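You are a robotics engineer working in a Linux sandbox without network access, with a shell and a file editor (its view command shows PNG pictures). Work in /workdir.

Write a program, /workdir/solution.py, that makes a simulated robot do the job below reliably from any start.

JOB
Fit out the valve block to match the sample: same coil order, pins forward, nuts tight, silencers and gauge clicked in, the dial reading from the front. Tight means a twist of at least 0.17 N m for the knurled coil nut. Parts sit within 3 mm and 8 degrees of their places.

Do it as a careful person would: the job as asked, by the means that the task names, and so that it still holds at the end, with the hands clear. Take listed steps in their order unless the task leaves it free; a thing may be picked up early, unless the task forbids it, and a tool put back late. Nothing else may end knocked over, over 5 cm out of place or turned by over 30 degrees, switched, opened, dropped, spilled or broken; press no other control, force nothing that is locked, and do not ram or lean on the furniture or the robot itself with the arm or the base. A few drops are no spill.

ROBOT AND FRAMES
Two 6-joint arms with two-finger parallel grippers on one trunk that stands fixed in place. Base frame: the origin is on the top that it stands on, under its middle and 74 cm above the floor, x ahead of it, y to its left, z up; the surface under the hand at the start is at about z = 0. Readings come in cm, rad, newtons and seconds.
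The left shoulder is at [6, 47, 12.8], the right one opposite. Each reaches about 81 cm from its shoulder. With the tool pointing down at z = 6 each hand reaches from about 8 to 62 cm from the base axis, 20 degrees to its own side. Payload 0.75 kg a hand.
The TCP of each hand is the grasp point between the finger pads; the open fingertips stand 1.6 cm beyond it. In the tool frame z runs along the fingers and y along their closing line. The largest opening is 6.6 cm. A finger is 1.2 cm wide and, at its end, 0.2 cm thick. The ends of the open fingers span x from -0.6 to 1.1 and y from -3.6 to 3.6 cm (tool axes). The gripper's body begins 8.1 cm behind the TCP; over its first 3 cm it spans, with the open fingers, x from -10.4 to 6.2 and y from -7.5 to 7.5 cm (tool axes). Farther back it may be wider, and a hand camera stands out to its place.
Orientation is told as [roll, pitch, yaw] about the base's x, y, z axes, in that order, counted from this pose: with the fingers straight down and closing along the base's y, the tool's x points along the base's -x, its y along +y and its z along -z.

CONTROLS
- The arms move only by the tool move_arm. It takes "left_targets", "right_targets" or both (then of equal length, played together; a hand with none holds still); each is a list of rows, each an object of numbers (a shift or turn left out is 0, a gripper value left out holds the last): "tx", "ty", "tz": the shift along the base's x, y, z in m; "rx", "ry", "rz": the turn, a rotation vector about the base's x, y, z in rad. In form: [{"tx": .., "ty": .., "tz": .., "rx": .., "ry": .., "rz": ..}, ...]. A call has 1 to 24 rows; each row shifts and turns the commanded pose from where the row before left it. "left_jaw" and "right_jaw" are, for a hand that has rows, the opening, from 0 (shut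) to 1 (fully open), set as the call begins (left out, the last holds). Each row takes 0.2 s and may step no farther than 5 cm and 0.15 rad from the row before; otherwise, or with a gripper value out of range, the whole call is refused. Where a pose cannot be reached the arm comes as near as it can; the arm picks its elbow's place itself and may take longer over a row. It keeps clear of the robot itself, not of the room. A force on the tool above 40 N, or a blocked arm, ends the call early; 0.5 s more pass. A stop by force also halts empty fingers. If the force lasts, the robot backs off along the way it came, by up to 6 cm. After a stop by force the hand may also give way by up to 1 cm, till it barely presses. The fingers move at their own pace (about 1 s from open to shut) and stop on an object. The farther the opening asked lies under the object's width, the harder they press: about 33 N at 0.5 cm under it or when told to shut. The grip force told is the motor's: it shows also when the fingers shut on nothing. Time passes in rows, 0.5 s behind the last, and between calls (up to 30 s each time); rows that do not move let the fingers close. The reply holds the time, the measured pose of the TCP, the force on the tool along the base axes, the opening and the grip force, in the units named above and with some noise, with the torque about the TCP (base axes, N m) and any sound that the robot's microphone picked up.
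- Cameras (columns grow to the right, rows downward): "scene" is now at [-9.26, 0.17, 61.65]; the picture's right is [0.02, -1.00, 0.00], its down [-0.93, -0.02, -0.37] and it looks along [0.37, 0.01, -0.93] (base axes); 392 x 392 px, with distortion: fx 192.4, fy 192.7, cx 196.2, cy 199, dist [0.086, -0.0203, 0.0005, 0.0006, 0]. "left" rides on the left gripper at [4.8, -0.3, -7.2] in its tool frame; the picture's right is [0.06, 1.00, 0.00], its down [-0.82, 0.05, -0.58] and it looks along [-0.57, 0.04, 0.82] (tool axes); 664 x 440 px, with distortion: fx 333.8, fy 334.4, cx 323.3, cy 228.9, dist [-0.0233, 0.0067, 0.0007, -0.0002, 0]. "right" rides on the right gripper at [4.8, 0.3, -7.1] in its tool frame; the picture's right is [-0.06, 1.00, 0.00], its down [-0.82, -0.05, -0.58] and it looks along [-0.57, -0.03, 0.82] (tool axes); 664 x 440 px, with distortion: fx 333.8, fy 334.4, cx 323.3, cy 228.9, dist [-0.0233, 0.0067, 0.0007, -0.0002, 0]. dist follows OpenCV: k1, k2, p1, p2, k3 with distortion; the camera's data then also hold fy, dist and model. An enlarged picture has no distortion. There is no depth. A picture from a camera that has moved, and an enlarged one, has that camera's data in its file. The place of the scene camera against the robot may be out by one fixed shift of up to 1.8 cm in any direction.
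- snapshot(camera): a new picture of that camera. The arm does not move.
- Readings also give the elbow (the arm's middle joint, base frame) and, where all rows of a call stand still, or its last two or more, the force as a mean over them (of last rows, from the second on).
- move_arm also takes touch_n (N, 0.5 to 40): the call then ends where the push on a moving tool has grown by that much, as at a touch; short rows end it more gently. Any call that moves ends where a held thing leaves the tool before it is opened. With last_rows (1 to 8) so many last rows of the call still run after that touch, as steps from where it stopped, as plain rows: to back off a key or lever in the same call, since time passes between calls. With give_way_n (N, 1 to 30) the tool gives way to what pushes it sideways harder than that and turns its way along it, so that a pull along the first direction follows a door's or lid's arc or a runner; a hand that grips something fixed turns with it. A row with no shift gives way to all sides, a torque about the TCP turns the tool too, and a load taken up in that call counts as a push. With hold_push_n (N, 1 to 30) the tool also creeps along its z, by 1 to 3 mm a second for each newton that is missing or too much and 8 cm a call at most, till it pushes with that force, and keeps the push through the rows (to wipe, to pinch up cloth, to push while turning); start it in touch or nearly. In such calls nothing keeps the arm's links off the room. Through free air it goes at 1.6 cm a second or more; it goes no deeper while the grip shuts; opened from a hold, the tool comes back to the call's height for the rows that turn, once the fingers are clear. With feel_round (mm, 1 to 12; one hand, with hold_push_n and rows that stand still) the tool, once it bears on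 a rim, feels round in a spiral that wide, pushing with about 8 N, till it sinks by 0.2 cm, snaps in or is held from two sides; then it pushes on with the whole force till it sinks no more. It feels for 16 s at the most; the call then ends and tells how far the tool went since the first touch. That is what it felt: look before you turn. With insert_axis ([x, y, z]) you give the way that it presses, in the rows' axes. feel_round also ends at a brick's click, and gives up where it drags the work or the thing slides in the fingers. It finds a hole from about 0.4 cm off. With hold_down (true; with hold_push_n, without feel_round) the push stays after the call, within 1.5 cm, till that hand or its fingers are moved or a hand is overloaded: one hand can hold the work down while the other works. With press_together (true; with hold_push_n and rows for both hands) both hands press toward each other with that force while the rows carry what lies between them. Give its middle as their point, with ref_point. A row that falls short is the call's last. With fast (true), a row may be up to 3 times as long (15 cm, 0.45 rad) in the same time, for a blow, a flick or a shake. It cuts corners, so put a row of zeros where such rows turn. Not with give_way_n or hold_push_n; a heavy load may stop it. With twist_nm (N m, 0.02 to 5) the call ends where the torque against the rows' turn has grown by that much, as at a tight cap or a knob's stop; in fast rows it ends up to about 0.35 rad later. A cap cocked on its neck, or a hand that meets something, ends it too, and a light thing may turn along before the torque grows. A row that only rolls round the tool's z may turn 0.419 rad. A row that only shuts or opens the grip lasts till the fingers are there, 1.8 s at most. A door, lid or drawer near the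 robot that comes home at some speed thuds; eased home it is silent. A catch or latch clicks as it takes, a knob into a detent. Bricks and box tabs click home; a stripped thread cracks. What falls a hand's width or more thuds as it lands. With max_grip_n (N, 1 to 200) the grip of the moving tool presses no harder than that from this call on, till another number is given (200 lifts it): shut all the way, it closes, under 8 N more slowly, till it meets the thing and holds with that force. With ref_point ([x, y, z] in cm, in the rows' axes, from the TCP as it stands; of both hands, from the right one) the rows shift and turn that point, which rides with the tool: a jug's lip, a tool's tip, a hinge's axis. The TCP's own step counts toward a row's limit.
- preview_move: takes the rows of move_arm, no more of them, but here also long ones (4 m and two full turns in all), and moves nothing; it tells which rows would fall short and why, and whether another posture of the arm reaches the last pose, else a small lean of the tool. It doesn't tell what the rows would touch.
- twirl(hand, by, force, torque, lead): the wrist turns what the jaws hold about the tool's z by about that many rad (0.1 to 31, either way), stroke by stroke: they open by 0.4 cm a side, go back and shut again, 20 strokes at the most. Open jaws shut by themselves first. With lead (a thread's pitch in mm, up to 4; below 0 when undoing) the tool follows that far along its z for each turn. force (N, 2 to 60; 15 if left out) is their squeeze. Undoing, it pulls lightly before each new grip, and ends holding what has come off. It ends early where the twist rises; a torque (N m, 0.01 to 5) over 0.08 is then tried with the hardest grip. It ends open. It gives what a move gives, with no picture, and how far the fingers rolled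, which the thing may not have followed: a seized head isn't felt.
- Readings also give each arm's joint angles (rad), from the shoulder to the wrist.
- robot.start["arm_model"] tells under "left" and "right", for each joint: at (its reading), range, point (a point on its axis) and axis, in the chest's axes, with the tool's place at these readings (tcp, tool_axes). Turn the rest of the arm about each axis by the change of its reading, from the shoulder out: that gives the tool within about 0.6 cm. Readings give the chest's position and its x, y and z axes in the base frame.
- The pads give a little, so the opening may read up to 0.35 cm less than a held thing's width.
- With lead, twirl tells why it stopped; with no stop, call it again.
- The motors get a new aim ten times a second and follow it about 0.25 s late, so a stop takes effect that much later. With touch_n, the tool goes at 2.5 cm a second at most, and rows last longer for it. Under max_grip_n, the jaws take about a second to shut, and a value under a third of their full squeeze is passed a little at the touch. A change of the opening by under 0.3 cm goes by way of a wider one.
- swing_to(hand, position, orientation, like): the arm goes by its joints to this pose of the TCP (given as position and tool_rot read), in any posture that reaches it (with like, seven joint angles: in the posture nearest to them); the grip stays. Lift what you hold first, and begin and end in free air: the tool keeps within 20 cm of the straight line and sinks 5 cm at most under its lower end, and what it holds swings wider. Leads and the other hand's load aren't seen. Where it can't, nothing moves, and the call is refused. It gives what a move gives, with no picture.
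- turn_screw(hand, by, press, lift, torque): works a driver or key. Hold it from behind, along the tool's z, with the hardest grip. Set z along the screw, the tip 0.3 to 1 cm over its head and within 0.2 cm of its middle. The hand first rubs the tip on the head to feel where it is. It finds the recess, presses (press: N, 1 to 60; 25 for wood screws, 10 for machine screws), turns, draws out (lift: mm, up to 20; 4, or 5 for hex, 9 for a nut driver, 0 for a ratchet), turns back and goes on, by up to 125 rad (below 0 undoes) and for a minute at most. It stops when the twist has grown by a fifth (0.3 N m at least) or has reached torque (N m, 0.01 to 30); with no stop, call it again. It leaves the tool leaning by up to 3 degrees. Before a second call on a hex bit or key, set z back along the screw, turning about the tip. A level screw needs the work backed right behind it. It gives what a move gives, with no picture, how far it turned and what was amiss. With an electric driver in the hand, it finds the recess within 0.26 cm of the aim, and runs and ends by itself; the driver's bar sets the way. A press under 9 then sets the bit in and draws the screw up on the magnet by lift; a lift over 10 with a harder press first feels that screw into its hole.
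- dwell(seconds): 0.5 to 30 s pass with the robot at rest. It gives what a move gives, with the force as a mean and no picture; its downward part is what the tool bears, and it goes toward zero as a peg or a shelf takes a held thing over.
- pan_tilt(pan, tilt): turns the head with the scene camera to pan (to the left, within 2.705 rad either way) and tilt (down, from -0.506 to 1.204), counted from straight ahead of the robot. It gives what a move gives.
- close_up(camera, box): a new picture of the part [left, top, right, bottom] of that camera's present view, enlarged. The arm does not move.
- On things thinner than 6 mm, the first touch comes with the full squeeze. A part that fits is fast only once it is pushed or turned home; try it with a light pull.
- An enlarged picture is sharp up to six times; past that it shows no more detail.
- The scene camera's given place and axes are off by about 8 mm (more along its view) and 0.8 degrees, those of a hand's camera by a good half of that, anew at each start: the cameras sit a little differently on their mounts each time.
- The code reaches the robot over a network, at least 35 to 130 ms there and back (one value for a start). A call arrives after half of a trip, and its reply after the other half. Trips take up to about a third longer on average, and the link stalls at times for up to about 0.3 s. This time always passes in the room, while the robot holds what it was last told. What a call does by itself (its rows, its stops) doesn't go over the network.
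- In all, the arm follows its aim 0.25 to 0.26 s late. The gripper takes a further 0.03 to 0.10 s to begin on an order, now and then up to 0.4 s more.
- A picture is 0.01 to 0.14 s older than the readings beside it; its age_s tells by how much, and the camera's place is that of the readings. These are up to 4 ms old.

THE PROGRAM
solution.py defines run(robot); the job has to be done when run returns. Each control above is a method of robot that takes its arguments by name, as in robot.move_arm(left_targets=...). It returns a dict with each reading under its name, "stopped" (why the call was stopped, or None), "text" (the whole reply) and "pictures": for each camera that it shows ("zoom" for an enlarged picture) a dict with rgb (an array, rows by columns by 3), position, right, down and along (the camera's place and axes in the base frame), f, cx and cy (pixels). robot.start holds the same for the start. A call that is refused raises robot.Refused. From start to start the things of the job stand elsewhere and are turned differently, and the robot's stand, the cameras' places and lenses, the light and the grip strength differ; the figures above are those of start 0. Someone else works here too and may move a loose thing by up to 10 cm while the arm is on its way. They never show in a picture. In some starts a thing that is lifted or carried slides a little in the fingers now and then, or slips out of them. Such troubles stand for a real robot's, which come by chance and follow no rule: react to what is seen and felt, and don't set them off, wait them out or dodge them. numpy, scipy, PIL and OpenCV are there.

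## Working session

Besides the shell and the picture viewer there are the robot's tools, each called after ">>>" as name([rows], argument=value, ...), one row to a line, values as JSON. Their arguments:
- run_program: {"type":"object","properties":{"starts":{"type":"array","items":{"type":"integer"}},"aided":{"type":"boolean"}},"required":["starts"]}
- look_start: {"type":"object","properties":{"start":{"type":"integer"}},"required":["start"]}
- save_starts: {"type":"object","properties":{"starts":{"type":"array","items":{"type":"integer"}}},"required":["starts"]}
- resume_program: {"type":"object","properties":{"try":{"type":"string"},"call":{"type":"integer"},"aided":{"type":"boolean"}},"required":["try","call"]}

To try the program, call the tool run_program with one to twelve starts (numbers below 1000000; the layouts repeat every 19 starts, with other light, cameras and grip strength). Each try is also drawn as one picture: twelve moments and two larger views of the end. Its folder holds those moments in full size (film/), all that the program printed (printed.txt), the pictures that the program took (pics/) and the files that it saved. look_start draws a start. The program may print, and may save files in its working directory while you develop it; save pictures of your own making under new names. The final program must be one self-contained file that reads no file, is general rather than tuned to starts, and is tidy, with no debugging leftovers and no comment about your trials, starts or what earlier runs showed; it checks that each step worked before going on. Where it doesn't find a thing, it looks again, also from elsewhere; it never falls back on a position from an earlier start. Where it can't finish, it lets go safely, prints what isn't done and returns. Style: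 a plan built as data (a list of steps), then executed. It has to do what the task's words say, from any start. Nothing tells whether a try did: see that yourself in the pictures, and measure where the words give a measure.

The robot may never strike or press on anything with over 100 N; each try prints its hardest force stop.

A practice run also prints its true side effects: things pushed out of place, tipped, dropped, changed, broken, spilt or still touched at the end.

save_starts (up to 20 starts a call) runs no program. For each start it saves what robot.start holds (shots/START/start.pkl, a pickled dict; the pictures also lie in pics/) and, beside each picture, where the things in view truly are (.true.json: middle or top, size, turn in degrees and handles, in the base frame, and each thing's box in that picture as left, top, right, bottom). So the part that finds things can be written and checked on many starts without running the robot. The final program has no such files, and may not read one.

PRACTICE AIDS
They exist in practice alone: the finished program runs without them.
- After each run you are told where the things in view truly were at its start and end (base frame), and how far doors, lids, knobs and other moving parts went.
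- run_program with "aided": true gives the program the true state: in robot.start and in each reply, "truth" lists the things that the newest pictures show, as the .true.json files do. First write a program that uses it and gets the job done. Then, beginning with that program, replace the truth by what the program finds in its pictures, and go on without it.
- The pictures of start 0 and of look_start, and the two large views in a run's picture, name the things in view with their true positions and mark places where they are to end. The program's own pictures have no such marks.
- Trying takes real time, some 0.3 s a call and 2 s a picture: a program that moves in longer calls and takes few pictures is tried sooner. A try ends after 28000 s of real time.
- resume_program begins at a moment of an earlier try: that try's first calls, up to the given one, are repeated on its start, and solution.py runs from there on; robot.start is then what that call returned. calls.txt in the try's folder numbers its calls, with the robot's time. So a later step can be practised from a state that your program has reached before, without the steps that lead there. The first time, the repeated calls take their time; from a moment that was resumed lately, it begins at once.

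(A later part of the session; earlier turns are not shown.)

```bash
cd /workdir; ls; ls src dev; wc -l src/*; cat build.sh
```

```text
build.sh
dev
pics
runs
shots
solution.py
src
start0
v
dev:
__pycache__
ba0.py
ba1.py
ba2.py
ba3.py
ba4.py
cal.pkl
cal2.pkl
calls.py
data.py
exp1.py
exp2.py
exp3.py
exp4.py
exp_drop.py
exp_false.py
feat.py
frames.pkl
harness.py
k1.py
k2.py
kin.py
lib.py
mont.py
mos.py
plot.py
probe.py
r1.py
r10.py
r11.py
r12.py
r2.py
r3.py
r4.py
r5.py
r6.py
r7.py
r8.py
r9.py
replay.py
shots.py
src_v015
src_v016
src_v022
stops.py
sub.py
t1.py
t10.py
t11.py
t12.py
t13.py
t2.py
t20.py
t21.py
t22.py
t23.py
t24.py
t25.py
t26.py
t27.py
t28.py
t3.py
t30.py
t31.py
t32.py
t4.py
t5.py
t6.py
t7.py
t8.py
t9.py
tiles.py
tr.sh
tumbled.pkl

src:
a_geometry.py
b_vision.py
c_shapes.py
d_finding.py
e_arm.py
f_bench.py
g_scene.py
h_planner.py
i_job.py
   96 src/a_geometry.py
  240 src/b_vision.py
  137 src/c_shapes.py
  157 src/d_finding.py
  278 src/e_arm.py
  148 src/f_bench.py
  146 src/g_scene.py
  129 src/h_planner.py
  330 src/i_job.py
 1661 total
#!/bin/bash
cd /workdir; cat src/[a-z]_*.py > solution.py
[ "$1" = final ] || cat dev/probe.py >> solution.py
python -m pyflakes solution.py 2>/dev/null; python -c "import ast;ast.parse(open('solution.py').read())"; wc -l solution.py
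```

```bash
cd /workdir; cat src/a_*.py src/b_*.py src/c_*.py
```

```text
"""Fits out the valve block like the sample: coils, coil nuts, silencers and gauge.

Lengths are in cm, angles in rad, and a pose is a 4 x 4 matrix. The block's frame has its origin
on the middle port, x toward the valves, y to the left as seen from the front and z up.
"""
import contextlib
import functools
import itertools
from collections import namedtuple

import cv2
import numpy as np
from scipy.optimize import least_squares
from scipy.spatial import ConvexHull
from scipy.spatial.transform import Rotation


class Trouble(Exception):
    """A step did not work out."""


class Stopped(Trouble):
    """A move ended early."""


# ---------------------------------------------------------------------------- poses

def pose(rotation=None, position=(0, 0, 0)):
    result = np.eye(4)
    result[:3, 3] = position
    if rotation is not None:
        result[:3, :3] = rotation
    return result


def shift(x=0.0, y=0.0, z=0.0):
    return pose(None, (x, y, z))


def turn(x=0.0, y=0.0, z=0.0):
    """The turn about the origin by a rotation vector."""
    return pose(cv2.Rodrigues(np.array([x, y, z], float))[0])


def from_vector(vector):
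    """The pose for a shift followed by a rotation vector."""
    return shift(*vector[:3]) @ turn(*vector[3:])


def to_vector(frame):
    return np.r_[frame[:3, 3], Rotation.from_matrix(frame[:3, :3]).as_rotvec()]


def gap(start, end):
    """The shift and the turn that lead from one pose to another, in the outer axes."""
    return np.r_[end[:3, 3] - start[:3, 3], to_vector(end @ inverse(start))[3:]]


def inverse(frame):
    return pose(frame[:3, :3].T, -frame[:3, :3].T @ frame[:3, 3])


def apply(frame, points):
    return np.asarray(points, float) @ frame[:3, :3].T + frame[:3, 3]


def from_axes(axes, position):
    left, _, right = np.linalg.svd(np.array(axes, float).T)
    return pose(left @ right, position)


def heading(frame):
    return np.arctan2(frame[1, 0], frame[0, 0])


def is_upright(frame):
    return frame[2, 2] > 0.97


def apart(first, second):
    """The level distance between two poses."""
    return norm(first[:2, 3] - second[:2, 3])


def wrap(angle):
    return (angle + np.pi) % (2 * np.pi) - np.pi


def norm(vector):
    return np.linalg.norm(vector, axis=-1)


DOWN = turn(y=np.pi)
SPINS = [turn(z=index * np.pi / 8) for index in range(16)]


# ---------------------------------------------------------------------------- pictures and edges

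ANY, DARK, LIGHT = (0, 0, 0), (-1 / 3, -1 / 3, -1 / 3), (1 / 3, 1 / 3, 1 / 3)


class View:
    """A picture without distortion, and the pose of the camera that took it."""

    def __init__(self, picture, camera=None):
        self.rgb = cv2.GaussianBlur(picture["rgb"].astype(np.float32), (0, 0), 0.7)
        self.focal = picture["f"]
        self.centre = np.array([picture["cx"], picture["cy"]])
        self.size = np.array(self.rgb.shape[1::-1])
        self.camera = told_camera(picture) if camera is None else camera
        self.blinds = []
        self.fields = {}

    def project(self, points):
        seen = apply(inverse(self.camera), points)
        return self.centre + self.focal * seen[..., :2] / np.maximum(seen[..., 2:], 0.1)

    def meet_level(self, pixel, height):
        """The point at that height which shows at the pixel."""
        ray = self.camera[:3, :3] @ np.r_[(pixel - self.centre) / self.focal, 1]
        return self.camera[:3, 3] + ray * (height - self.camera[2, 3]) / ray[2]

    def holds(self, pixels, margin=2):
        return ((pixels > margin) & (pixels < self.size - 1 - margin)).all(-1)

    def scale(self, point):
        """Pixels per cm at that point."""
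        return self.focal / max(apply(inverse(self.camera), point)[2], 1.0)

    def colours(self, pixels):
        grid = pixels.reshape(-1, pixels.shape[-2], 2).astype(np.float32)
        found = cv2.remap(self.rgb, grid, None, cv2.INTER_LINEAR, borderMode=cv2.BORDER_REPLICATE)
        return found.reshape(pixels.shape[:-1] + (3,))

    def slopes(self, tone, shrink):
        """The directions of the edges in the shrunken picture, near unit length where they are clear."""
        key = (tuple(tone), shrink)
        if key not in self.fields:
            small = cv2.resize(self.rgb, None, fx=shrink, fy=shrink, interpolation=cv2.INTER_AREA)
            small = cv2.GaussianBlur(small, (0, 0), 0.7)
            layers = small @ np.reshape(tone, (3, 1)) if any(tone) else small / np.sqrt(3)
            slope = np.stack(np.gradient(layers, axis=(1, 0)), -1)
            size = np.sqrt((slope ** 2).sum((2, 3), keepdims=True))
            self.fields[key] = (slope / (size + 2.5)).astype(np.float32)
        return self.fields[key]


def told_camera(picture):
    return from_axes([picture["right"], picture["down"], picture["along"]], picture["position"])


class Solid:
    """A convex piece. Its tone weighs red, green and blue so that it stands out from the rest."""

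    def __init__(self, corners, tone=None):
        hull = ConvexHull(corners)
        self.corners = hull.points[hull.vertices]
        self.planes = np.unique(hull.equations.round(5), axis=0)
        self.tone = tone

    def hides(self, eye, points, margin=0.0):
        """Whether the piece, grown by the margin, lies between the eye and each point."""
        room = margin - self.planes[:, :3] @ eye - self.planes[:, 3]
        rate = (points - eye) @ self.planes[:, :3].T
        crossing = room / np.where(np.abs(rate) < 1e-9, 1e-9, rate)
        enters = np.where(rate <= -1e-9, crossing, 0).max(1)
        return enters < np.where(rate > -1e-9, crossing, 1).min(1).clip(max=1)

    def moved(self, frame):
        return Solid(apply(frame, self.corners), self.tone)

    def distance(self, points):
        """A lower bound of how far the points lie outside the piece."""
        return (points @ self.planes[:, :3].T + self.planes[:, 3]).max(-1)

    def outline(self, frame, view):
        """Edge rows along the piece's silhouette."""
        pixels = view.project(apply(frame, self.corners))
        order = cv2.convexHull(pixels.astype(np.float32), clockwise=True, returnPoints=False)[:, 0]
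        order = np.r_[order, order[0]]
        run = np.r_[0, np.cumsum(norm(np.diff(pixels[order], axis=0)))]
        count = int(4.5 * run[-1] / view.scale(frame[:3, 3])) + 4
        places = (np.arange(count) + 0.5) * run[-1] / count
        side = np.searchsorted(run, places) - 1
        along = np.diff(self.corners[order], axis=0)[side]
        share = (places - run[side]) / np.diff(run)[side]
        return edge_rows(self.corners[order][side] + share[:, None] * along, along, self.tone)


def edge_rows(points, along, tone):
    """Rows of point, direction and tone; the toned side lies to the left, seen from outside."""
    return np.c_[points, along / norm(along)[:, None], np.tile(tone, (len(points), 1))]


def circle(radius, height, count=32, middle=(0, 0)):
    angles = (np.arange(count) + 0.5) * 2 * np.pi / count
    return np.c_[middle[0] + radius * np.cos(angles), middle[1] + radius * np.sin(angles),
                 np.full(count, float(height))]


def round_edge(radius, height, tone, count=24, middle=(0, 0)):
    points = circle(radius, height, count, middle)
    return edge_rows(points, np.cross((0, 0, 1), points - (*middle, height)), tone)


def straight_edge(start, end, tone, count=8):
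    points = np.linspace(start, end, 2 * count + 1)[1::2]
    return edge_rows(points, np.tile(np.subtract(end, start), (count, 1)), tone)


def lathed(profile, tone=None):
    """The piece whose (radius, height) profile is turned about z."""
    return Solid(np.vstack([circle(radius, height) for radius, height in profile]), tone)


def box(xs, ys, zs, tone=None):
    return Solid(list(itertools.product(xs, ys, zs)), tone)


class Shape:
    """Convex pieces, and the edges that show on their level faces or just within them."""

    def __init__(self, solids, marks=()):
        self.solids = solids
        self.marks = list(marks)
        self.corners = np.vstack([solid.corners for solid in solids])

    def edges(self, frame, view):
        """The edge rows that the view shows of the shape at that pose."""
        rows = np.vstack(self.marks + [solid.outline(frame, view) for solid in self.solids
                                       if solid.tone is not None])
        points = apply(frame, rows[:, :3])
        seen = view.holds(view.project(points), 4)
        eye = apply(inverse(frame), view.camera[:3, 3])
        lifted, marked = rows[:, :3].copy(), slice(sum(map(len, self.marks)))
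        lifted[marked, 2] += 0.12 * np.sign(eye[2] - lifted[marked, 2])
        dark = (rows[:, 6:] == DARK).all(1)
        for solid in self.solids:
            seen &= ~solid.hides(eye, lifted, -0.015)
            if solid.tone is DARK:
                seen[dark] &= ~solid.hides(eye, 2 * rows[dark, :3] - eye, -0.05)
        for solid, margin in view.blinds:
            seen &= ~solid.hides(view.camera[:3, 3], points, margin)
        return rows[seen]


def show_rows(view, frame, rows):
    """The pixels of edge rows, and their normals in the picture."""
    pixels = view.project(apply(frame, rows[:, :3]))
    along = view.project(apply(frame, rows[:, :3] + 0.01 * rows[:, 3:6])) - pixels
    return pixels, np.c_[-along[:, 1], along[:, 0]] / np.maximum(norm(along), 1e-9)[:, None]


def scan(shape, view, guess, radius=0.1):
    """Slides a shape over the picture. Gives its best likeness, up to 1, and the pose for that."""
    rows = shape.edges(guess, view)
    if len(rows) < 25:
        return 0.0, guess
    middle = apply(guess, rows[:, :3].mean(0))
    shrink = min(1.0, 2 ** (np.round(2 * np.log2(11 / view.scale(middle))) / 2))
    reach = int(radius * view.scale(middle) * shrink) + 1
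    pixels, normal = show_rows(view, guess, rows)
    columns, lines = ((pixels + 0.5) * shrink).astype(int).T
    steps = np.arange(-reach, reach + 1)
    total = np.zeros((len(steps), len(steps)))
    for tone in np.unique(rows[:, 6:], axis=0):
        own, field = (rows[:, 6:] == tone).all(1), view.slopes(tone, shrink)
        near = field[(lines[own, None] + steps).clip(0, field.shape[0] - 1)[:, :, None],
                     (columns[own, None] + steps).clip(0, field.shape[1] - 1)[:, None]]
        across, down = normal[own].T.astype(np.float32)[:, :, None, None, None]
        drop = -(near[..., 0] * across + near[..., 1] * down)
        total += (drop[..., 0] if tone.any() else norm(drop) - 0.7 * norm(near[..., 0] * down - near[..., 1] * across)).sum(0)
    best = np.array(np.unravel_index(total.argmax(), total.shape))[::-1]
    found = view.meet_level(view.project(middle) + (best - reach) / shrink, middle[2])
    return total.max() / len(rows), shift(*found - middle) @ guess


def find_edges(view, frame, rows, reach):
    """For each edge row: its normal in the picture, the edge's pixel, and whether it was found."""
    pixels, normal = show_rows(view, frame, rows)
    steps = np.arange(-np.ceil(reach) - 1.5, np.ceil(reach) + 1.6, 0.5)
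    profile = view.colours(pixels[:, None] + normal[:, None] * steps[:, None])
    drop, steps = profile[:, :-4] - profile[:, 4:], steps[2:-2]
    strength = np.where(rows[:, 6:].any(1)[:, None], np.einsum("nsc,nc->ns", drop, rows[:, 6:]),
                        norm(drop) / np.sqrt(3))
    before, at, after = strength[:, :-2], strength[:, 1:-1], strength[:, 2:]
    peak = (at >= before) & (at > after) & (at > 4)
    worth = peak * np.sqrt(at.clip(0, 60)) * np.exp(-0.7 * (steps[1:-1] / reach) ** 2)
    best = np.arange(len(rows)), worth.argmax(1)
    bend = np.minimum(before[best] - 2 * at[best] + after[best], -1e-6)
    offset = steps[1:-1][best[1]] + np.clip(0.25 * (before[best] - after[best]) / bend, -0.5, 0.5)
    return normal, pixels + normal * offset[:, None], peak.any(1)


def misfit(view, frame, rows, normal, target):
    """How far the rows lie from their edges in pixels, and the slope of that by the shape's pose."""
    relative = inverse(view.camera) @ frame
    seen = apply(relative, rows[:, :3])
    flat = seen[:, :2] / seen[:, 2:]
    pull = view.focal / seen[:, 2:] * np.c_[normal, -(normal * flat).sum(1)] @ relative[:3, :3]
    miss = ((view.centre + view.focal * flat - target) * normal).sum(1)
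    return miss, np.c_[pull, np.cross(rows[:, :3], pull)]


class Fit:
    """The pose at which a shape's edges match the views, starting from a guess.

    The spread tells how far the pose may lie from the guess along and about the given axes, and
    the reach how far edges are sought at first. The support is the share of edges that match.
    """

    def __init__(self, shape, views, guess, spread, reach=0.3, axes=np.eye(4)):
        self.pose = guess
        weighed = np.kron(np.eye(2), (inverse(axes) @ guess)[:3, :3]) / np.reshape(spread, (6, 1))
        stiffness = weighed.T @ weighed
        for stage in np.geomspace(reach, 0.03, 6):
            found = []
            for view in views:
                rows = shape.edges(self.pose, view)
                if len(rows):
                    pixels = max(stage * view.scale(self.pose[:3, 3]), 2.0)
                    found.append((view, rows, pixels, *find_edges(view, self.pose, rows, pixels)))
            self.count = sum(len(entry[1]) for entry in found)
            for _ in range(3):
                self.information, pull, matches = np.zeros((6, 6)), np.zeros(6), 0
                for view, rows, pixels, normal, target, good in found:
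                    miss, slope = misfit(view, self.pose, rows, normal, target)
                    weight = good / (1 + (2 * miss / pixels) ** 2) ** 2 * (4 / pixels) ** 2
                    self.information += slope.T @ (weight[:, None] * slope)
                    pull += slope.T @ (weight * miss)
                    matches += (good & (np.abs(miss) < 0.6 * pixels)).sum()
                pull += stiffness @ to_vector(inverse(guess) @ self.pose)
                self.pose = self.pose @ from_vector(-np.linalg.solve(self.information + stiffness, pull))
        self.support = matches / max(self.count, 20)


# ---------------------------------------------------------------------------- what things look like

PORTS = [shift(0, y, 0) for y in (6.2, 0, -6.2)]
TUBES = [shift(6.6, y, 0) for y in (5.2, 0, -5.2)]
LEDGES = [shift(0.2, y, 0) for y in (3.1, -3.1)]
BLOCK_HEIGHT, VALVE_TOP, COIL_TOP, TUBE_TOP, PORT_DEPTH = 2.4, 2.8, 5.8, 7.0, 1.5
BLUE_RING, RED_NEEDLE, BRASS = (-0.7, 0, 0.7), (1, -0.5, -0.5), (0.45, 0.2, -0.65)
NEEDLE_AT_ZERO = np.radians(135)

BLOCK = Shape(
    [box((4.2, 8.7), (tube[1, 3] - 1.4, tube[1, 3] + 1.4), (0, VALVE_TOP)) for tube in TUBES],
    [round_edge(0.795, 0, BLUE_RING, 32, port[:2, 3]) for port in PORTS]
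    + [round_edge(0.095, 2.88, DARK, 10, (4.65, tube[1, 3] + y)) for tube in TUBES for y in (-0.9, 0.9)]
    + [round_edge(0.3, TUBE_TOP, ANY, 12, tube[:2, 3]) for tube in TUBES])
BLOCK_BODY = box((-2.3, 9.2), (-9.6, 9.6), (-BLOCK_HEIGHT, 0))
TUBE = lathed([(0.39, VALVE_TOP), (0.39, TUBE_TOP)])
SAMPLE_ROOM = [box((front, 11), (-10, 10), (-BLOCK_HEIGHT, top)) for front, top in ((-2.5, 3.8), (3.6, 7.6), (8.8, 13))]
POLE, ARM_BASE = lathed([(3.0, 0), (3.0, 60)]), lathed([(6.5, 0), (6.5, 15)])
BROWN, BOARD_TOP = (0.73, -0.05, -0.68), 2.2
FINGER_TIP, FINGER_ROOT = (1.6, -0.27, 0.78, 0.25), (-8.1, -2.2, 2.7, 3.93)


class Hand:
    """The fingers at an opening, the camera and the gripper's body, in the tool's frame."""

    def __init__(self, width):
        ends = np.array([[[(x, side * (width / 2 + y), z) for x in (back, 0.25, front) for y in (0.08, thick)]
                          for z, back, front, thick in (FINGER_TIP, FINGER_ROOT)] for side in (1, -1)])
        body = list(itertools.product(np.linspace(-10.4, 6.2, 9), np.linspace(-7.5, 7.5, 7), (-8.1, -11.1)))
        camera = list(itertools.product((4.0, 5.3, 6.6), (-2.2, 0, 2.2), (-6.2, -8.0)))
        self.fingers = [Solid(np.vstack(finger)) for finger in ends]
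        self.solids = self.fingers + [Solid(body), Solid(camera)]
        self.points = np.vstack([*np.linspace(*ends[0], 14), *np.linspace(*ends[1], 14), body, camera])

    def room(self, tool, shape):
        """How far the hand at that pose stays from the shape."""
        points, corners = apply(tool, self.points), apply(inverse(tool), shape.corners)
        return min([solid.distance(points).min() for solid in shape.solids]
                   + [solid.distance(corners).min() for solid in self.solids])


hand_at = functools.lru_cache(None)(Hand)

# The fingers close on the middle point, along that line of the part or else across its axis, where
# it has that width. The TCP stays that far short of the middle.
Grip = namedtuple("Grip", "middle line width short")


class Part:
    """A kind of part. Its frame lies in the middle of its foot; x points to its back.

    It shows as a spot of that tone and radius about the eye point. The lies are the turns in which
    it may rest: upright, halfway over and any others. So many of them are usual.
    """

    def __init__(self, name, shape, tone, spot, eye, grips, lies, usual=1, has_stem=False, is_round=True,
                 has_front=False):
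        self.name, self.shape, self.tone, self.spot, self.eye = name, shape, tone, spot, (0, 0, eye)
        self.grips, self.middle, self.lies, self.usual = grips, grips[0].middle, [np.eye(4), *lies], usual
        self.has_stem, self.is_round, self.has_front = has_stem, is_round, has_front

    def lowest(self, frame):
        return apply(frame, self.shape.corners)[:, 2].min()

    def resting(self, lie):
        """The pose in which the part rests, so turned, on the origin."""
        return shift(*-apply(lie, self.middle)[:2], -self.lowest(lie)) @ lie

    def ways_to_rest(self, tumbled):
        return [turn(z=yaw) @ self.resting(lie) for lie in self.lies[:None if tumbled else self.usual]
                for yaw in np.arange(1 if self.is_round and abs(lie[2, 2]) > 0.99 else 20) * np.pi / 10]


# A part of some kind at a pose, and how sure that is.
Thing = namedtuple("Thing", "part frame likeness", defaults=[1.0])


def solids_of(things):
    return [solid.moved(thing.frame) for thing in things for solid in thing.part.shape.solids]


def overlap(*things):
    """The share in which two things overlap, seen from above."""
    outlines = [cv2.convexHull(apply(thing.frame, thing.part.shape.corners)[:, :2].astype(np.float32))
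                for thing in things]
    return cv2.intersectConvexConvex(*outlines)[0] / min(map(cv2.contourArea, outlines))


COIL_BODY = Solid(np.vstack([ring + np.sign(ring) * (1.17, 0.77, 0)
                             for ring in (circle(0.33, 0, 16), circle(0.33, 3, 16))]))
COIL_SOCKET = box((-1.78, -1.5), (-0.88, 0.88), (0.7, 2.7), DARK)
COIL_PINS = Shape([COIL_BODY, COIL_SOCKET, box((-2.68, -1.78), (-0.3, 0.3), (1.06, 1.14), BRASS)]
                  + [box((-2.68, -1.78), (y - 0.04, y + 0.04), (1.6, 2.2), BRASS) for y in (-0.52, 0.52)])
COIL_TWINS = [shift(z=1.5) @ turn(y=quarters * np.pi / 2) @ turn(z=yaw) @ shift(z=-1.5)
              for quarters in range(4) for yaw in (0, np.pi)]
COIL_GRIPS = [Grip((0, 0, 1.8), (0, 1, 0), 2.2, 0.45), Grip((0, 0, 1.5), (0, 0, 1), 3.0, 0.8),
              Grip((-0.14, 0, 2.46), (1, 0, 0), 3.28, 1.6)]
ON_END, UPSIDE_DOWN = turn(y=np.pi / 2), turn(y=np.pi)


def coil(colour):
    tone = (colour - colour.mean()) / norm(colour - colour.mean())
    shape = Shape([Solid(COIL_BODY.corners, tone), COIL_SOCKET, box((-2.7, -1.8), (-0.6, 0.6), (1.05, 2.2))],
                  [round_edge(0.42, 2.89, DARK, 16)])
    return Part("coil", shape, tone, 1.5, 2.9, COIL_GRIPS, [ON_END, turn(x=np.pi / 2)], is_round=False, has_front=True)


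NUT = Part(
    "nut",
    Shape([lathed([(0.8, 0), (0.8, 0.4)], ANY), lathed([(1.16, 0.4), (1.16, 1.33), (1.14, 1.4)], ANY)],
          [round_edge(0.43, height, ANY, 16) for height in (0, 1.4)]
          + [round_edge(1.14, height, ANY, 24) for height in (0.4, 1.4)]),
    DARK, 1.2, 0.8, [Grip((0, 0, 0.85), None, 2.35, 1.05), Grip((0, 0, 0.65), None, 2.35, 1.4)], [ON_END])
NUT_FACES = Shape([Solid(solid.corners) for solid in NUT.shape.solids],
                  [round_edge(0.43, 1.4, ANY), round_edge(0.43, 0, ANY), round_edge(0.8, 0, ANY)])
NUT_TWIN = shift(z=1.8) @ UPSIDE_DOWN
SILENCER = Part(
    "silencer",
    Shape([lathed([(0.28, 0), (0.38, 0.1), (0.38, 1.5)], DARK), lathed([(0.8, 1.5), (0.8, 2.03)], DARK),
           lathed([(0.78, 2.03), (0.78, 4.57), (0.6, 4.9)], ANY)], [round_edge(0.6, 4.9, ANY, 10)]),
    LIGHT, 0.9, 3.8, [Grip((0, 0, 3.5), None, 1.56, 0.3), Grip((0, 0, 2.7), None, 1.56, 0.9)],
    [ON_END, UPSIDE_DOWN], usual=2, has_stem=True)
GAUGE = Part(
    "gauge",
    Shape([lathed([(0.3, 0), (0.38, 0.1), (0.38, 1.5)], ANY), lathed([(0.75, 1.5), (0.75, 2.4)], DARK),
           lathed([(2.0, 2.4), (2.0, 4.0)], DARK)], [round_edge(1.835, 3.93, LIGHT, 64)]),
    LIGHT, 1.8, 3.9, [Grip((0, 0, 3.2), None, 4.0, 0.5)], [ON_END, UPSIDE_DOWN, turn(y=0.955)],
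    has_stem=True, has_front=True)

COIL_SEATS = [tube @ shift(z=VALVE_TOP) for tube in TUBES]
NUT_SEATS = [tube @ shift(z=COIL_TOP) for tube in TUBES]
PORT_SEATS = [port @ shift(z=-PORT_DEPTH) for port in PORTS]
SAMPLE_COILS = [COIL_BODY.moved(seat) for seat in COIL_SEATS]
SAMPLE = Shape(SAMPLE_COILS + solids_of(map(Thing, [NUT] * 3 + [SILENCER, GAUGE, SILENCER], NUT_SEATS + PORT_SEATS)),
               [round_edge(1.835, 3.93 - PORT_DEPTH, LIGHT, 48)])
```

```bash
cd /workdir; cat src/d_*.py src/e_*.py
```

```text
# ---------------------------------------------------------------------------- finding things

PINS_HIDDEN = 0.43
TILTS = sorted(itertools.product(0.035 * np.arange(-4, 5), repeat=2), key=norm)[:57]
FLOORS = (0.4, 2.3, 5.4, 8.6)
ON_A_LEVEL, ANYHOW = (1.0, 1.0, 1.0, 0.006, 0.006, 0.2), (1.0, 1.0, 1.0, 0.2, 0.2, 0.2)


def blobs(view, mask, height, smallest, largest):
    """The pixels of each patch of the mask whose width, taken at that height, is in the range."""
    count, labels, stats, middles = cv2.connectedComponentsWithStats(mask.astype(np.uint8))
    for label in range(1, count):
        width = stats[label, 2:4].max() / view.scale(view.meet_level(middles[label], height))
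        if stats[label, 4] >= 12 and smallest < width < largest:
            yield np.argwhere(labels == label)[:, ::-1].astype(float)


def find_block(view, guess=None):
    """The best fit of the block in the view, by its blue port rings; None if it is not there."""
    height = BLOCK_HEIGHT if guess is None else guess[2, 3]
    eye = view.camera[:3, 3]
    rings = [view.meet_level((pixels.min(0) + pixels.max(0)) / 2, height)
             for pixels in blobs(view, view.rgb @ BLUE_RING > 30, height, 1.1, 2.3)]
    starts = []
    for left, right in itertools.permutations(rings, 2):
        for first, second in itertools.combinations(PORTS, 2):
            ratio = (first[1, 3] - second[1, 3]) / norm(left - right)
            start = (shift(*eye + ratio * (left - eye))
                     @ turn(z=np.arctan2(*(left - right)[1::-1]) - np.pi / 2) @ inverse(first))
            if abs(ratio - 1) < (0.07 if guess is None else 0.25) and (guess is None or (
                    norm(gap(start, guess)[:2]) < 5 and abs(gap(start, guess)[5]) < 0.3)):
                starts.append(start)
    best = None
    for tilt in TILTS[:1 if guess is None else None]:
        for start in starts:
            fit = Fit(BLOCK, [view], start @ turn(*tilt), [0.5] * 3 + [0.04] * 3, 0.2)
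            if best is None or fit.support * fit.count > best.support * best.count:
                best = fit
        if best and best.support > 0.9:
            break
    return best if best and best.support > 0.55 else None


def find_boards(view):
    """The brown kit board, as far as the view shows it."""
    for pixels in blobs(view, view.rgb @ BROWN > 0.35 * view.rgb.mean(2), BOARD_TOP, 6, 25):
        hull = cv2.convexHull(pixels.astype(np.float32))[:, 0]
        area, outline = cv2.intersectConvexConvex(
            *(np.float32([view.meet_level(pixel, height)[:2] for pixel in hull]) for height in (0, BOARD_TOP)))
        if area > 20:
            yield Solid([(x, y, z) for x, y in outline[:, 0] for z in (-BOARD_TOP, BOARD_TOP)])


def spots(view, tone, radius, floor, most=8):
    """The places where a spot of that tone and radius shows, the clearest first."""
    size = 0.7 * radius * view.scale(view.meet_level(view.size / 2, floor))
    layer = view.rgb @ np.array(tone, np.float32)
    stand_out = cv2.GaussianBlur(layer, (0, 0), 0.7 * size) - cv2.GaussianBlur(layer, (0, 0), 1.5 * size)
    peaks = np.argwhere((stand_out > 5) & (stand_out == cv2.dilate(stand_out, np.ones((int(2 * size) | 1,) * 2))))
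    return peaks[np.argsort(-stand_out[tuple(peaks.T)])[:most], ::-1].astype(float)


def has_colour(view, part, frame):
    """Whether the view shows all of a part at that pose, and the part's colour there."""
    if not view.holds(view.project(apply(frame, part.shape.corners))).all():
        return False
    if not part.is_round:
        inside = 0.8 * COIL_BODY.corners + (0, 0, 0.3)
        colours = view.colours(view.project(apply(frame, inside)))
        tints = colours - colours.mean(1, keepdims=True)
        return np.mean(tints @ part.tone > np.maximum(0.88 * norm(tints), 0.3 * colours.mean(1))) > 0.5
    colour = np.median(view.colours(view.project(apply(frame, circle(0.55 * part.spot, part.eye[2], 12)))), axis=0)
    level = colour.mean() / np.median(view.rgb[::8, ::8].mean(2))
    shade_fits = level < 0.85 if part.tone is DARK else level > 0.7 or (part is GAUGE and not is_upright(frame))
    return shade_fits and norm(colour - colour.mean()) < 0.3 * colour.mean() + 5


def find_parts(view, part, floor=0.5, tumbled=False, near=None):
    """The likeness and pose of each such part that the view seems to show, anywhere or near a point."""
    found = []
    for tone in [part.tone] + [DARK] * (tumbled and part is GAUGE):
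        for pixel in spots(view, tone, part.spot, floor):
            if near is not None and norm((view.meet_level(pixel, floor + part.middle[2]) - near)[:2]) > 4:
                continue
            best = {}
            for way in part.ways_to_rest(tumbled):
                eye = apply(way, part.eye if is_upright(way) else part.middle)
                guess = shift(*view.meet_level(pixel, floor + eye[2]) - eye) @ way
                likeness, frame = scan(part.shape, view, guess, max(1.2, part.spot * tumbled))
                lie = tuple(way[2].round(1))
                if likeness > best.get(lie, [0])[0] and has_colour(view, part, frame):
                    best[lie] = likeness, frame
            found += best.values()
    return found


def with_front(views, part, frame, tumbled=False):
    """The pose turned as a coil's pins, a nut's collar or the gauge's needle tell."""
    if part is NUT and tumbled and abs(frame[2, 2]) > 0.7:
        return max(frame, frame @ NUT_TWIN, key=lambda twin: Fit(NUT_FACES, views, twin, [0.01] * 6, 0.03).support)
    if not part.is_round:
        twins = [frame @ twin for twin in COIL_TWINS[:None if tumbled else 2]]
        return max((twin for twin in twins if twin[2, 0] < 0.9), default=frame,
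                   key=lambda twin: np.mean([scan(COIL_PINS, view, twin, 0.15)[0] or PINS_HIDDEN for view in views]))
    if part is not GAUGE or not is_upright(frame):
        return frame
    rings = np.array([circle(radius, 3.9, 180) for radius in np.linspace(0.6, 1.3, 8)])
    redness = (views[-1].colours(views[-1].project(apply(frame, rings))) @ RED_NEEDLE).mean(0)
    weight = (redness - (redness.max() + np.median(redness)) / 2).clip(0)
    return frame @ turn(z=np.arctan2(*(weight @ rings[0])[1::-1]) - NEEDLE_AT_ZERO)


def match(views, part, guess, radius=0.3, spread=ON_A_LEVEL, axes=np.eye(4), front=True, tumbled=False):
    """The score, up to 1, and the exact pose of a part that the last view shows near the guess."""
    frame = scan(part.shape, views[-1], guess, radius)[1]
    for used in (views[-1:], views):
        fit = Fit(part.shape, used, frame, spread, axes=axes)
        frame = fit.pose @ turn(z=heading(inverse(fit.pose) @ guess) * part.is_round)
        frame = with_front(used, part, frame, tumbled) if front else frame
    return (fit.support + np.mean([scan(part.shape, view, frame)[0] for view in views])) / 2, frame


def identify(views, part, guess, tumbled):
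    """The score and pose of the best match for such a part around the guess, however it rests."""
    middle = apply(guess, part.middle)
    spread = ANYHOW if tumbled else ON_A_LEVEL
    fits = [match(views, part, guess, 1.0, spread, tumbled=tumbled)]
    for ordered in itertools.permutations(views):
        found = [entry for floor in FLOORS for entry in find_parts(ordered[-1], part, floor, tumbled, middle)]
        fits += [match(ordered, part, frame, 0.3, spread, tumbled=tumbled)
                 for _, frame in sorted(found, key=lambda entry: -entry[0])[:20 if tumbled else 4]]
    score, frame = max((entry for entry in fits if norm((apply(entry[1], part.middle) - middle)[:2]) < 3.5),
                       key=lambda entry: entry[0], default=(0, guess))
    if tumbled and frame[2, 2] > 0.994:
        frame = match(views, part, shift(*frame[:3, 3]) @ turn(z=heading(frame)))[1]
    return score, frame


def find_sample(view, gauge):
    """The likeness and pose of a finished block around that gauge, and its coils' colours."""
    middle = view.meet_level(view.project(apply(gauge, GAUGE.eye)), BLOCK_HEIGHT - PORT_DEPTH + GAUGE.eye[2])
    scans = [scan(SAMPLE, view, shift(*middle[:2], BLOCK_HEIGHT) @ turn(z=yaw), 1.0)
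             for yaw in np.arange(90) * np.pi / 45]
    frame = Fit(SAMPLE, [view], max(scans, key=lambda entry: entry[0])[1], [1, 1, 1, 0.01, 0.01, 0.05]).pose
    colours = []
    for body in SAMPLE_COILS:
        middle = body.corners.mean(0)
        points = np.vstack([middle + (body.corners - middle) * (1, 1, share) for share in (-0.7, -0.2, 0.3, 0.8)])
        eye = apply(inverse(frame), view.camera[:3, 3])
        shown = ~np.any([solid.hides(eye, points, -0.15) for solid in SAMPLE.solids], axis=0)
        seen = view.colours(view.project(apply(frame, middle + 0.9 * (points[shown] - middle))))
        tint = norm(seen - seen.mean(1, keepdims=True))
        colours.append(np.median(seen[tint >= np.percentile(tint, 70)], axis=0))
    coloured = all(norm(colour - colour.mean()) > 0.2 * colour.mean() for colour in colours)
    return scan(SAMPLE, view, frame)[0] * coloured, frame, colours


# ---------------------------------------------------------------------------- the arms

JOINTS = [0, 1, 3, 4, 5, 6]
FULL_OPENING = 6.6
LOADED_HAND = np.vstack([hand_at(4.0).points, (0, 0, 4.5)])


class Chain:
    """The kinematics of one arm."""

    def __init__(self, model, chest):
        self.rest = np.array(model["at"])[JOINTS]
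        self.limits = np.array(model["range"])[JOINTS]
        self.points = apply(chest, np.array(model["point"])[JOINTS])
        self.axes = np.array(model["axis"])[JOINTS] @ chest[:3, :3].T
        self.axes /= norm(self.axes)[:, None]
        self.tool = chest @ from_axes(model["tool_axes"], model["tcp"])
        self.foot = self.points[0, :2]

    def links(self, joints):
        frames = [np.eye(4)]
        for axis, point, angle in zip(self.axes, self.points, joints - self.rest):
            rotation = cv2.Rodrigues(axis * angle)[0]
            frames.append(frames[-1] @ pose(rotation, point - rotation @ point))
        return np.array(frames)

    def forward(self, joints):
        return self.links(joints)[-1] @ self.tool

    def jacobian(self, joints, point):
        """How a point that rides on the tool shifts and turns with each joint."""
        frames = self.links(joints)[:-1]
        axes = np.einsum("nij,nj->ni", frames[:, :3, :3], self.axes)
        points = np.einsum("nij,nj->ni", frames[:, :3, :3], self.points) + frames[:, :3, 3]
        return np.vstack([np.cross(axes, point - points).T, axes.T])

    def solve(self, target, joints=None):
        """The joints for a pose, near the given ones or else with the elbow up."""
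        fresh = joints is None
        if fresh:
            bearing = [np.arctan2(*(frame[1::-1, 3] - self.foot[::-1])) for frame in (target, self.tool)]
            joints = np.array([self.rest[0] + self.axes[0, 2] * wrap(bearing[0] - bearing[1]), 0.1, 1.4, 0, 1.5, 0])
            joints[5] = np.sign(self.axes[5] @ self.tool[:3, 2]) * heading(inverse(self.forward(joints)) @ target)
        for _ in range(30):
            here = self.forward(joints)
            step = np.linalg.lstsq(self.jacobian(joints, here[:3, 3]), gap(here, target), rcond=None)[0]
            joints = joints + step / max(1, np.abs(step).max() / 0.4)
            if np.abs(step).max() < 1e-5:
                return wrap(joints) if fresh else joints
        raise Trouble("a pose is out of reach")


class Arm:
    """One arm. Poses are true ones: its calibration leads from the readings to them."""

    def __init__(self, robot, side):
        self.robot, self.side = robot, side
        start = robot.start
        self.chain = Chain(start["arm_model"][side], from_axes(start["chest axes"], start["chest position"]))
        self.heard = ""
        self.note(start)
        self.lens = start["pictures"][side]
        self.told_mount = inverse(self.chain.forward(self.read)) @ told_camera(self.lens)
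        self.errors = np.zeros(18)
        self.command = None
        self.opening = FULL_OPENING
        self.lag_change = np.zeros((2, 6))
        self.hurdles = []

    def note(self, reply):
        rotation = Rotation.from_euler("xyz", reply[self.side + "_tool_rot"]).as_matrix()
        told = pose(rotation, reply[self.side + "_position"]) @ DOWN
        self.read = self.chain.solve(told, np.array(reply[self.side + "_joint angles"])[JOINTS])
        self.width = reply[self.side + "_gripper_width"]
        self.force = np.array(reply[self.side + "_wrist_force"])
        self.twist = abs(reply[self.side + "_wrist_torque"][2])
        self.heard += " ".join(line for line in reply["text"].splitlines() if line.startswith("heard"))
        return reply

    def stand(self, errors):
        return shift(*self.chain.foot) @ from_vector(errors[12:]) @ shift(*-self.chain.foot)

    def true_tool(self, read, errors):
        """The errors are those of the six joints, of the camera's mount and of the arm's stand."""
        return self.stand(errors) @ self.chain.forward(read + errors[:6])

    def true_mount(self, errors):
        return from_vector(errors[6:12]) @ self.told_mount

    @property
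    def tool(self):
        return self.true_tool(self.read, self.errors)

    @property
    def mount(self):
        return self.true_mount(self.errors)

    def joints_for(self, target, near=None):
        """The readings at which the tool is truly at the target."""
        seed = None if near is None else near + self.errors[:6]
        return self.chain.solve(inverse(self.stand(self.errors)) @ target, seed) - self.errors[:6]

    def posture(self, target, bend=0.42):
        """The readings for the target, with the elbow bent that much at least; None if it is out of reach."""
        try:
            joints = self.joints_for(target)
        except Trouble:
            return None
        low, high = self.chain.limits.T
        return joints if ((joints > low + (0.12, 0.12, bend, 0.12, 0.12, 0.12)) & (joints < high - 0.12)).all() else None

    def reaches(self, target, bend=0.42):
        return self.posture(target, bend) is not None

    def lags(self, joints):
        """How far each joint trails its command when it last moved up, and when down."""
        radius = norm(self.chain.forward(joints)[:2, 3] - self.chain.foot)
        return self.lag_change + 1e-3 * np.array([[-2.5, 0.16 * radius - 5, 1, -2, -3, -2.5],
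                                                  [2.5, 0.68 * radius - 3, 10, 2, 3, 2.5]])

    def anchor(self):
        """Makes the command known again by giving it as a whole pose."""
        command = self.read - self.lags(self.read)[1]
        target = self.chain.forward(command)
        orientation = Rotation.from_matrix((target @ DOWN.T)[:3, :3]).as_euler("xyz")
        self.note(self.robot.swing_to(hand=self.side, position=target[:3, 3].tolist(),
                                      orientation=orientation.tolist(), like=np.insert(command, 2, 0).tolist()))
        self.command = command

    def message(self, rows):
        keys = ("tx", "ty", "tz", "rx", "ry", "rz")
        return {self.side + "_targets": [dict(zip(keys, np.r_[row[:3] / 100, row[3:]].tolist())) for row in rows]}

    def send(self, rows, **options):
        """Moves by rows of shift and turn. Raises when the arm is stopped or falls short."""
        for first in range(0, len(rows), 24):
            reply = self.note(self.robot.move_arm(**self.message(rows[first:first + 24]), **options))
            if reply["stopped"] or ("out of reach" in reply["text"] and np.any(rows)):
                self.command = None
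                raise Stopped(f"the {self.side} arm was stopped: {reply['stopped'] or 'out of reach'}")

    def follow(self, path, free=True, **options):
        """Takes the readings along a path of joints, with commands that allow for the lag."""
        if self.command is None:
            self.anchor()
        lag, before, commands = self.read - self.command, self.read, [self.command]
        for joints in path:
            way = np.sign(joints - before) * (np.abs(joints - before) > 1e-4)
            up, down = self.lags(joints)
            lag = np.where(way > 0, up, np.where(way < 0, down, lag))
            if before is self.read:
                commands.append(before - lag)
            commands.append(joints - lag)
            before = joints
        rows = []
        for step in self.steps(commands):
            pieces = int(max(norm(step[:3]) / 4.8, norm(step[3:]) / 0.145)) + 1
            rows += [step / pieces] * pieces
        self.send(rows + [np.zeros(6)], **options)
        self.command = commands[-1]
        if free:
            change = np.clip(self.read - self.command - lag, -0.01, 0.01)
            self.lag_change += 0.6 * change * np.array([way > 0, way < 0])

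    def steps(self, path):
        frames = [self.chain.forward(joints) for joints in path]
        return [gap(start, end) for start, end in zip(frames, frames[1:])]

    def leg(self, start, end):
        """A path between two postures that runs no lower than the straight line, and over the hurdles."""
        ends = [self.chain.forward(joints) for joints in (start, end)]
        count = int(max(norm(gap(*ends)[:3]) / 3.0, np.abs(end - start).max() / 0.11)) + 1
        path = []
        for share in np.arange(1, count + 1) / count:
            joints = start + share * (end - start)
            frame = self.chain.forward(joints)
            frame[2, 3] = max(frame[2, 3], (1 - share) * ends[0][2, 3] + share * ends[1][2, 3])
            while share < 1 and any(solid.distance(apply(frame, LOADED_HAND)).min() < 3 for solid in self.hurdles):
                frame[2, 3] += 1
            path.append(self.chain.solve(frame, joints))
        return path

    def clearance(self, joints):
        """How far the hand stays from the head's pole and from its own upper arm."""
        points = apply(self.chain.forward(joints), LOADED_HAND)[:, :2]
        return min(norm(points).min() - 3.0, norm(points - self.chain.foot).min() - 6.0)

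    def route(self, start, end):
        """The legs between two postures. Where room is short, the hand goes out to roll."""
        direct = self.leg(start, end)
        if min(map(self.clearance, direct)) > min(3.0, self.clearance(start), self.clearance(end)) - 0.3:
            return [direct]
        roomy = self.chain.solve(shift(30, self.chain.foot[1] / 2, 21) @ DOWN)[:5]
        stops = [start, np.r_[roomy, start[5]], np.r_[roomy, end[5]], end]
        return [self.leg(*pair) for pair in zip(stops, stops[1:])]

    def can_follow(self, legs):
        """Whether the arm gets along these legs without meeting the robot."""
        stride = sum(map(len, legs)) // (24 - len(legs)) + 1
        path = [self.read if self.command is None else self.command]
        path += [joints for leg in legs for joints in leg[::-stride][::-1]]
        try:
            return "fall short" not in self.robot.preview_move(**self.message(self.steps(path)))["text"]
        except self.robot.Refused:
            return False

    def can_visit(self, *targets):
        try:
            stops = [self.read, *map(self.joints_for, targets)]
            return self.can_follow([leg for pair in zip(stops, stops[1:]) for leg in self.route(*pair)])
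        except Trouble:
            return False

    def travel(self, target):
        self.follow([joints for leg in self.route(self.read, self.joints_for(target)) for joints in leg])

    def glide(self, target, pace=1.0, free=True, **options):
        """Goes to a pose in a straight line, by so many cm a row."""
        start, path = self.tool, [self.read]
        step = gap(start, target)
        count = int(max(norm(step[:3]) / pace, norm(step[3:]) / 0.1)) + 1
        for share in np.arange(1, count + 1) / count:
            frame = pose((turn(*share * step[3:]) @ start)[:3, :3], start[:3, 3] + share * step[:3])
            path.append(self.joints_for(frame, path[-1]))
        self.follow(path[1:], free, **options)

    def withdraw(self, target, pace):
        """Glides to the target, drawn toward the shoulder if it is out of reach."""
        inward = self.chain.foot - target[:2, 3]
        nearer = [shift(*share * inward) @ target for share in np.arange(0, 0.2, 0.01)]
        self.glide(next((frame for frame in nearer if self.reaches(frame, 0.25)), target), pace)

    def settle(self, target, point=(0, 0, 0), within=0.04, leeway=0.3):
        """Corrects the pose until a point of the tool is in its place, with some leeway in height."""
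        for attempt in range(10):
            error = np.r_[apply(target, point) - apply(self.tool, point), gap(self.tool, target)[3:]]
            error[2] *= abs(error[2]) > leeway
            if norm(error * (1, 1, 1, 3, 3, 3)) < within * (1.2 + 0.12 * attempt):
                return
            slope = self.chain.jacobian(self.read, apply(self.chain.forward(self.read), point))
            wrist = np.linalg.solve(slope, error)[3:]
            wrist *= np.abs(wrist) > 0.005
            rest = np.linalg.solve(slope[:3, :3], error[:3] - slope[:3, 3:] @ wrist)
            rest *= np.abs(rest) * norm(slope[:3, :3].T) > 0.4 * within
            self.follow([self.read + np.r_[rest, wrist]])
        error = apply(target, point) - apply(self.tool, point)
        if norm(error[:2]) > 0.3 or abs(error[2]) > leeway + 0.4:
            raise Trouble(f"the {self.side} hand does not get to its place")

    def roll(self, angle, pace=0.4, **options):
        """Turns the last joint alone, to that reading."""
        if self.command is None:
            self.anchor()
        count = int(abs(angle - self.command[5]) / pace) + 1
        axis = self.chain.jacobian(self.command, np.zeros(3))[3:, 5]
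        self.send([np.r_[0, 0, 0, axis * (angle - self.command[5]) / count]] * count + [np.zeros(6)], **options)
        self.command = np.r_[self.command[:5], angle]

    def grip(self, opening, force=200):
        """Sets the opening and waits for the fingers. The last opening above zero is kept in mind."""
        self.opening = opening or self.opening
        self.send([np.zeros(6)] * 5, **{self.side + "_jaw": opening / FULL_OPENING}, max_grip_n=force)

    def look(self, points, margin=0.0):
        """An enlarged view of the points, and so many cm around them, with the hand's camera."""
        camera = self.tool @ self.mount
        around = margin * np.vstack([camera[:3, :2].T, -camera[:3, :2].T])
        pixels = View(self.lens, camera).project(np.reshape(points, (-1, 1, 3)) + around).reshape(-1, 2)
        size = np.array(self.lens["rgb"].shape[1::-1])
        low, high = pixels.min(0).clip(0, size), pixels.max(0).clip(0, size)
        half = size / 2 * np.clip(((high - low) / size).max(), 0.2, 1)
        middle = np.clip((low + high) / 2, half, size - half)
        frame = np.r_[middle - half, middle + half].round().astype(int).tolist()
        view = View(self.robot.close_up(camera=self.side, box=frame)["pictures"]["zoom"], camera)
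        view.blinds = [(solid.moved(self.tool), 0.06) for solid in hand_at(self.width).fingers]
        return view
```

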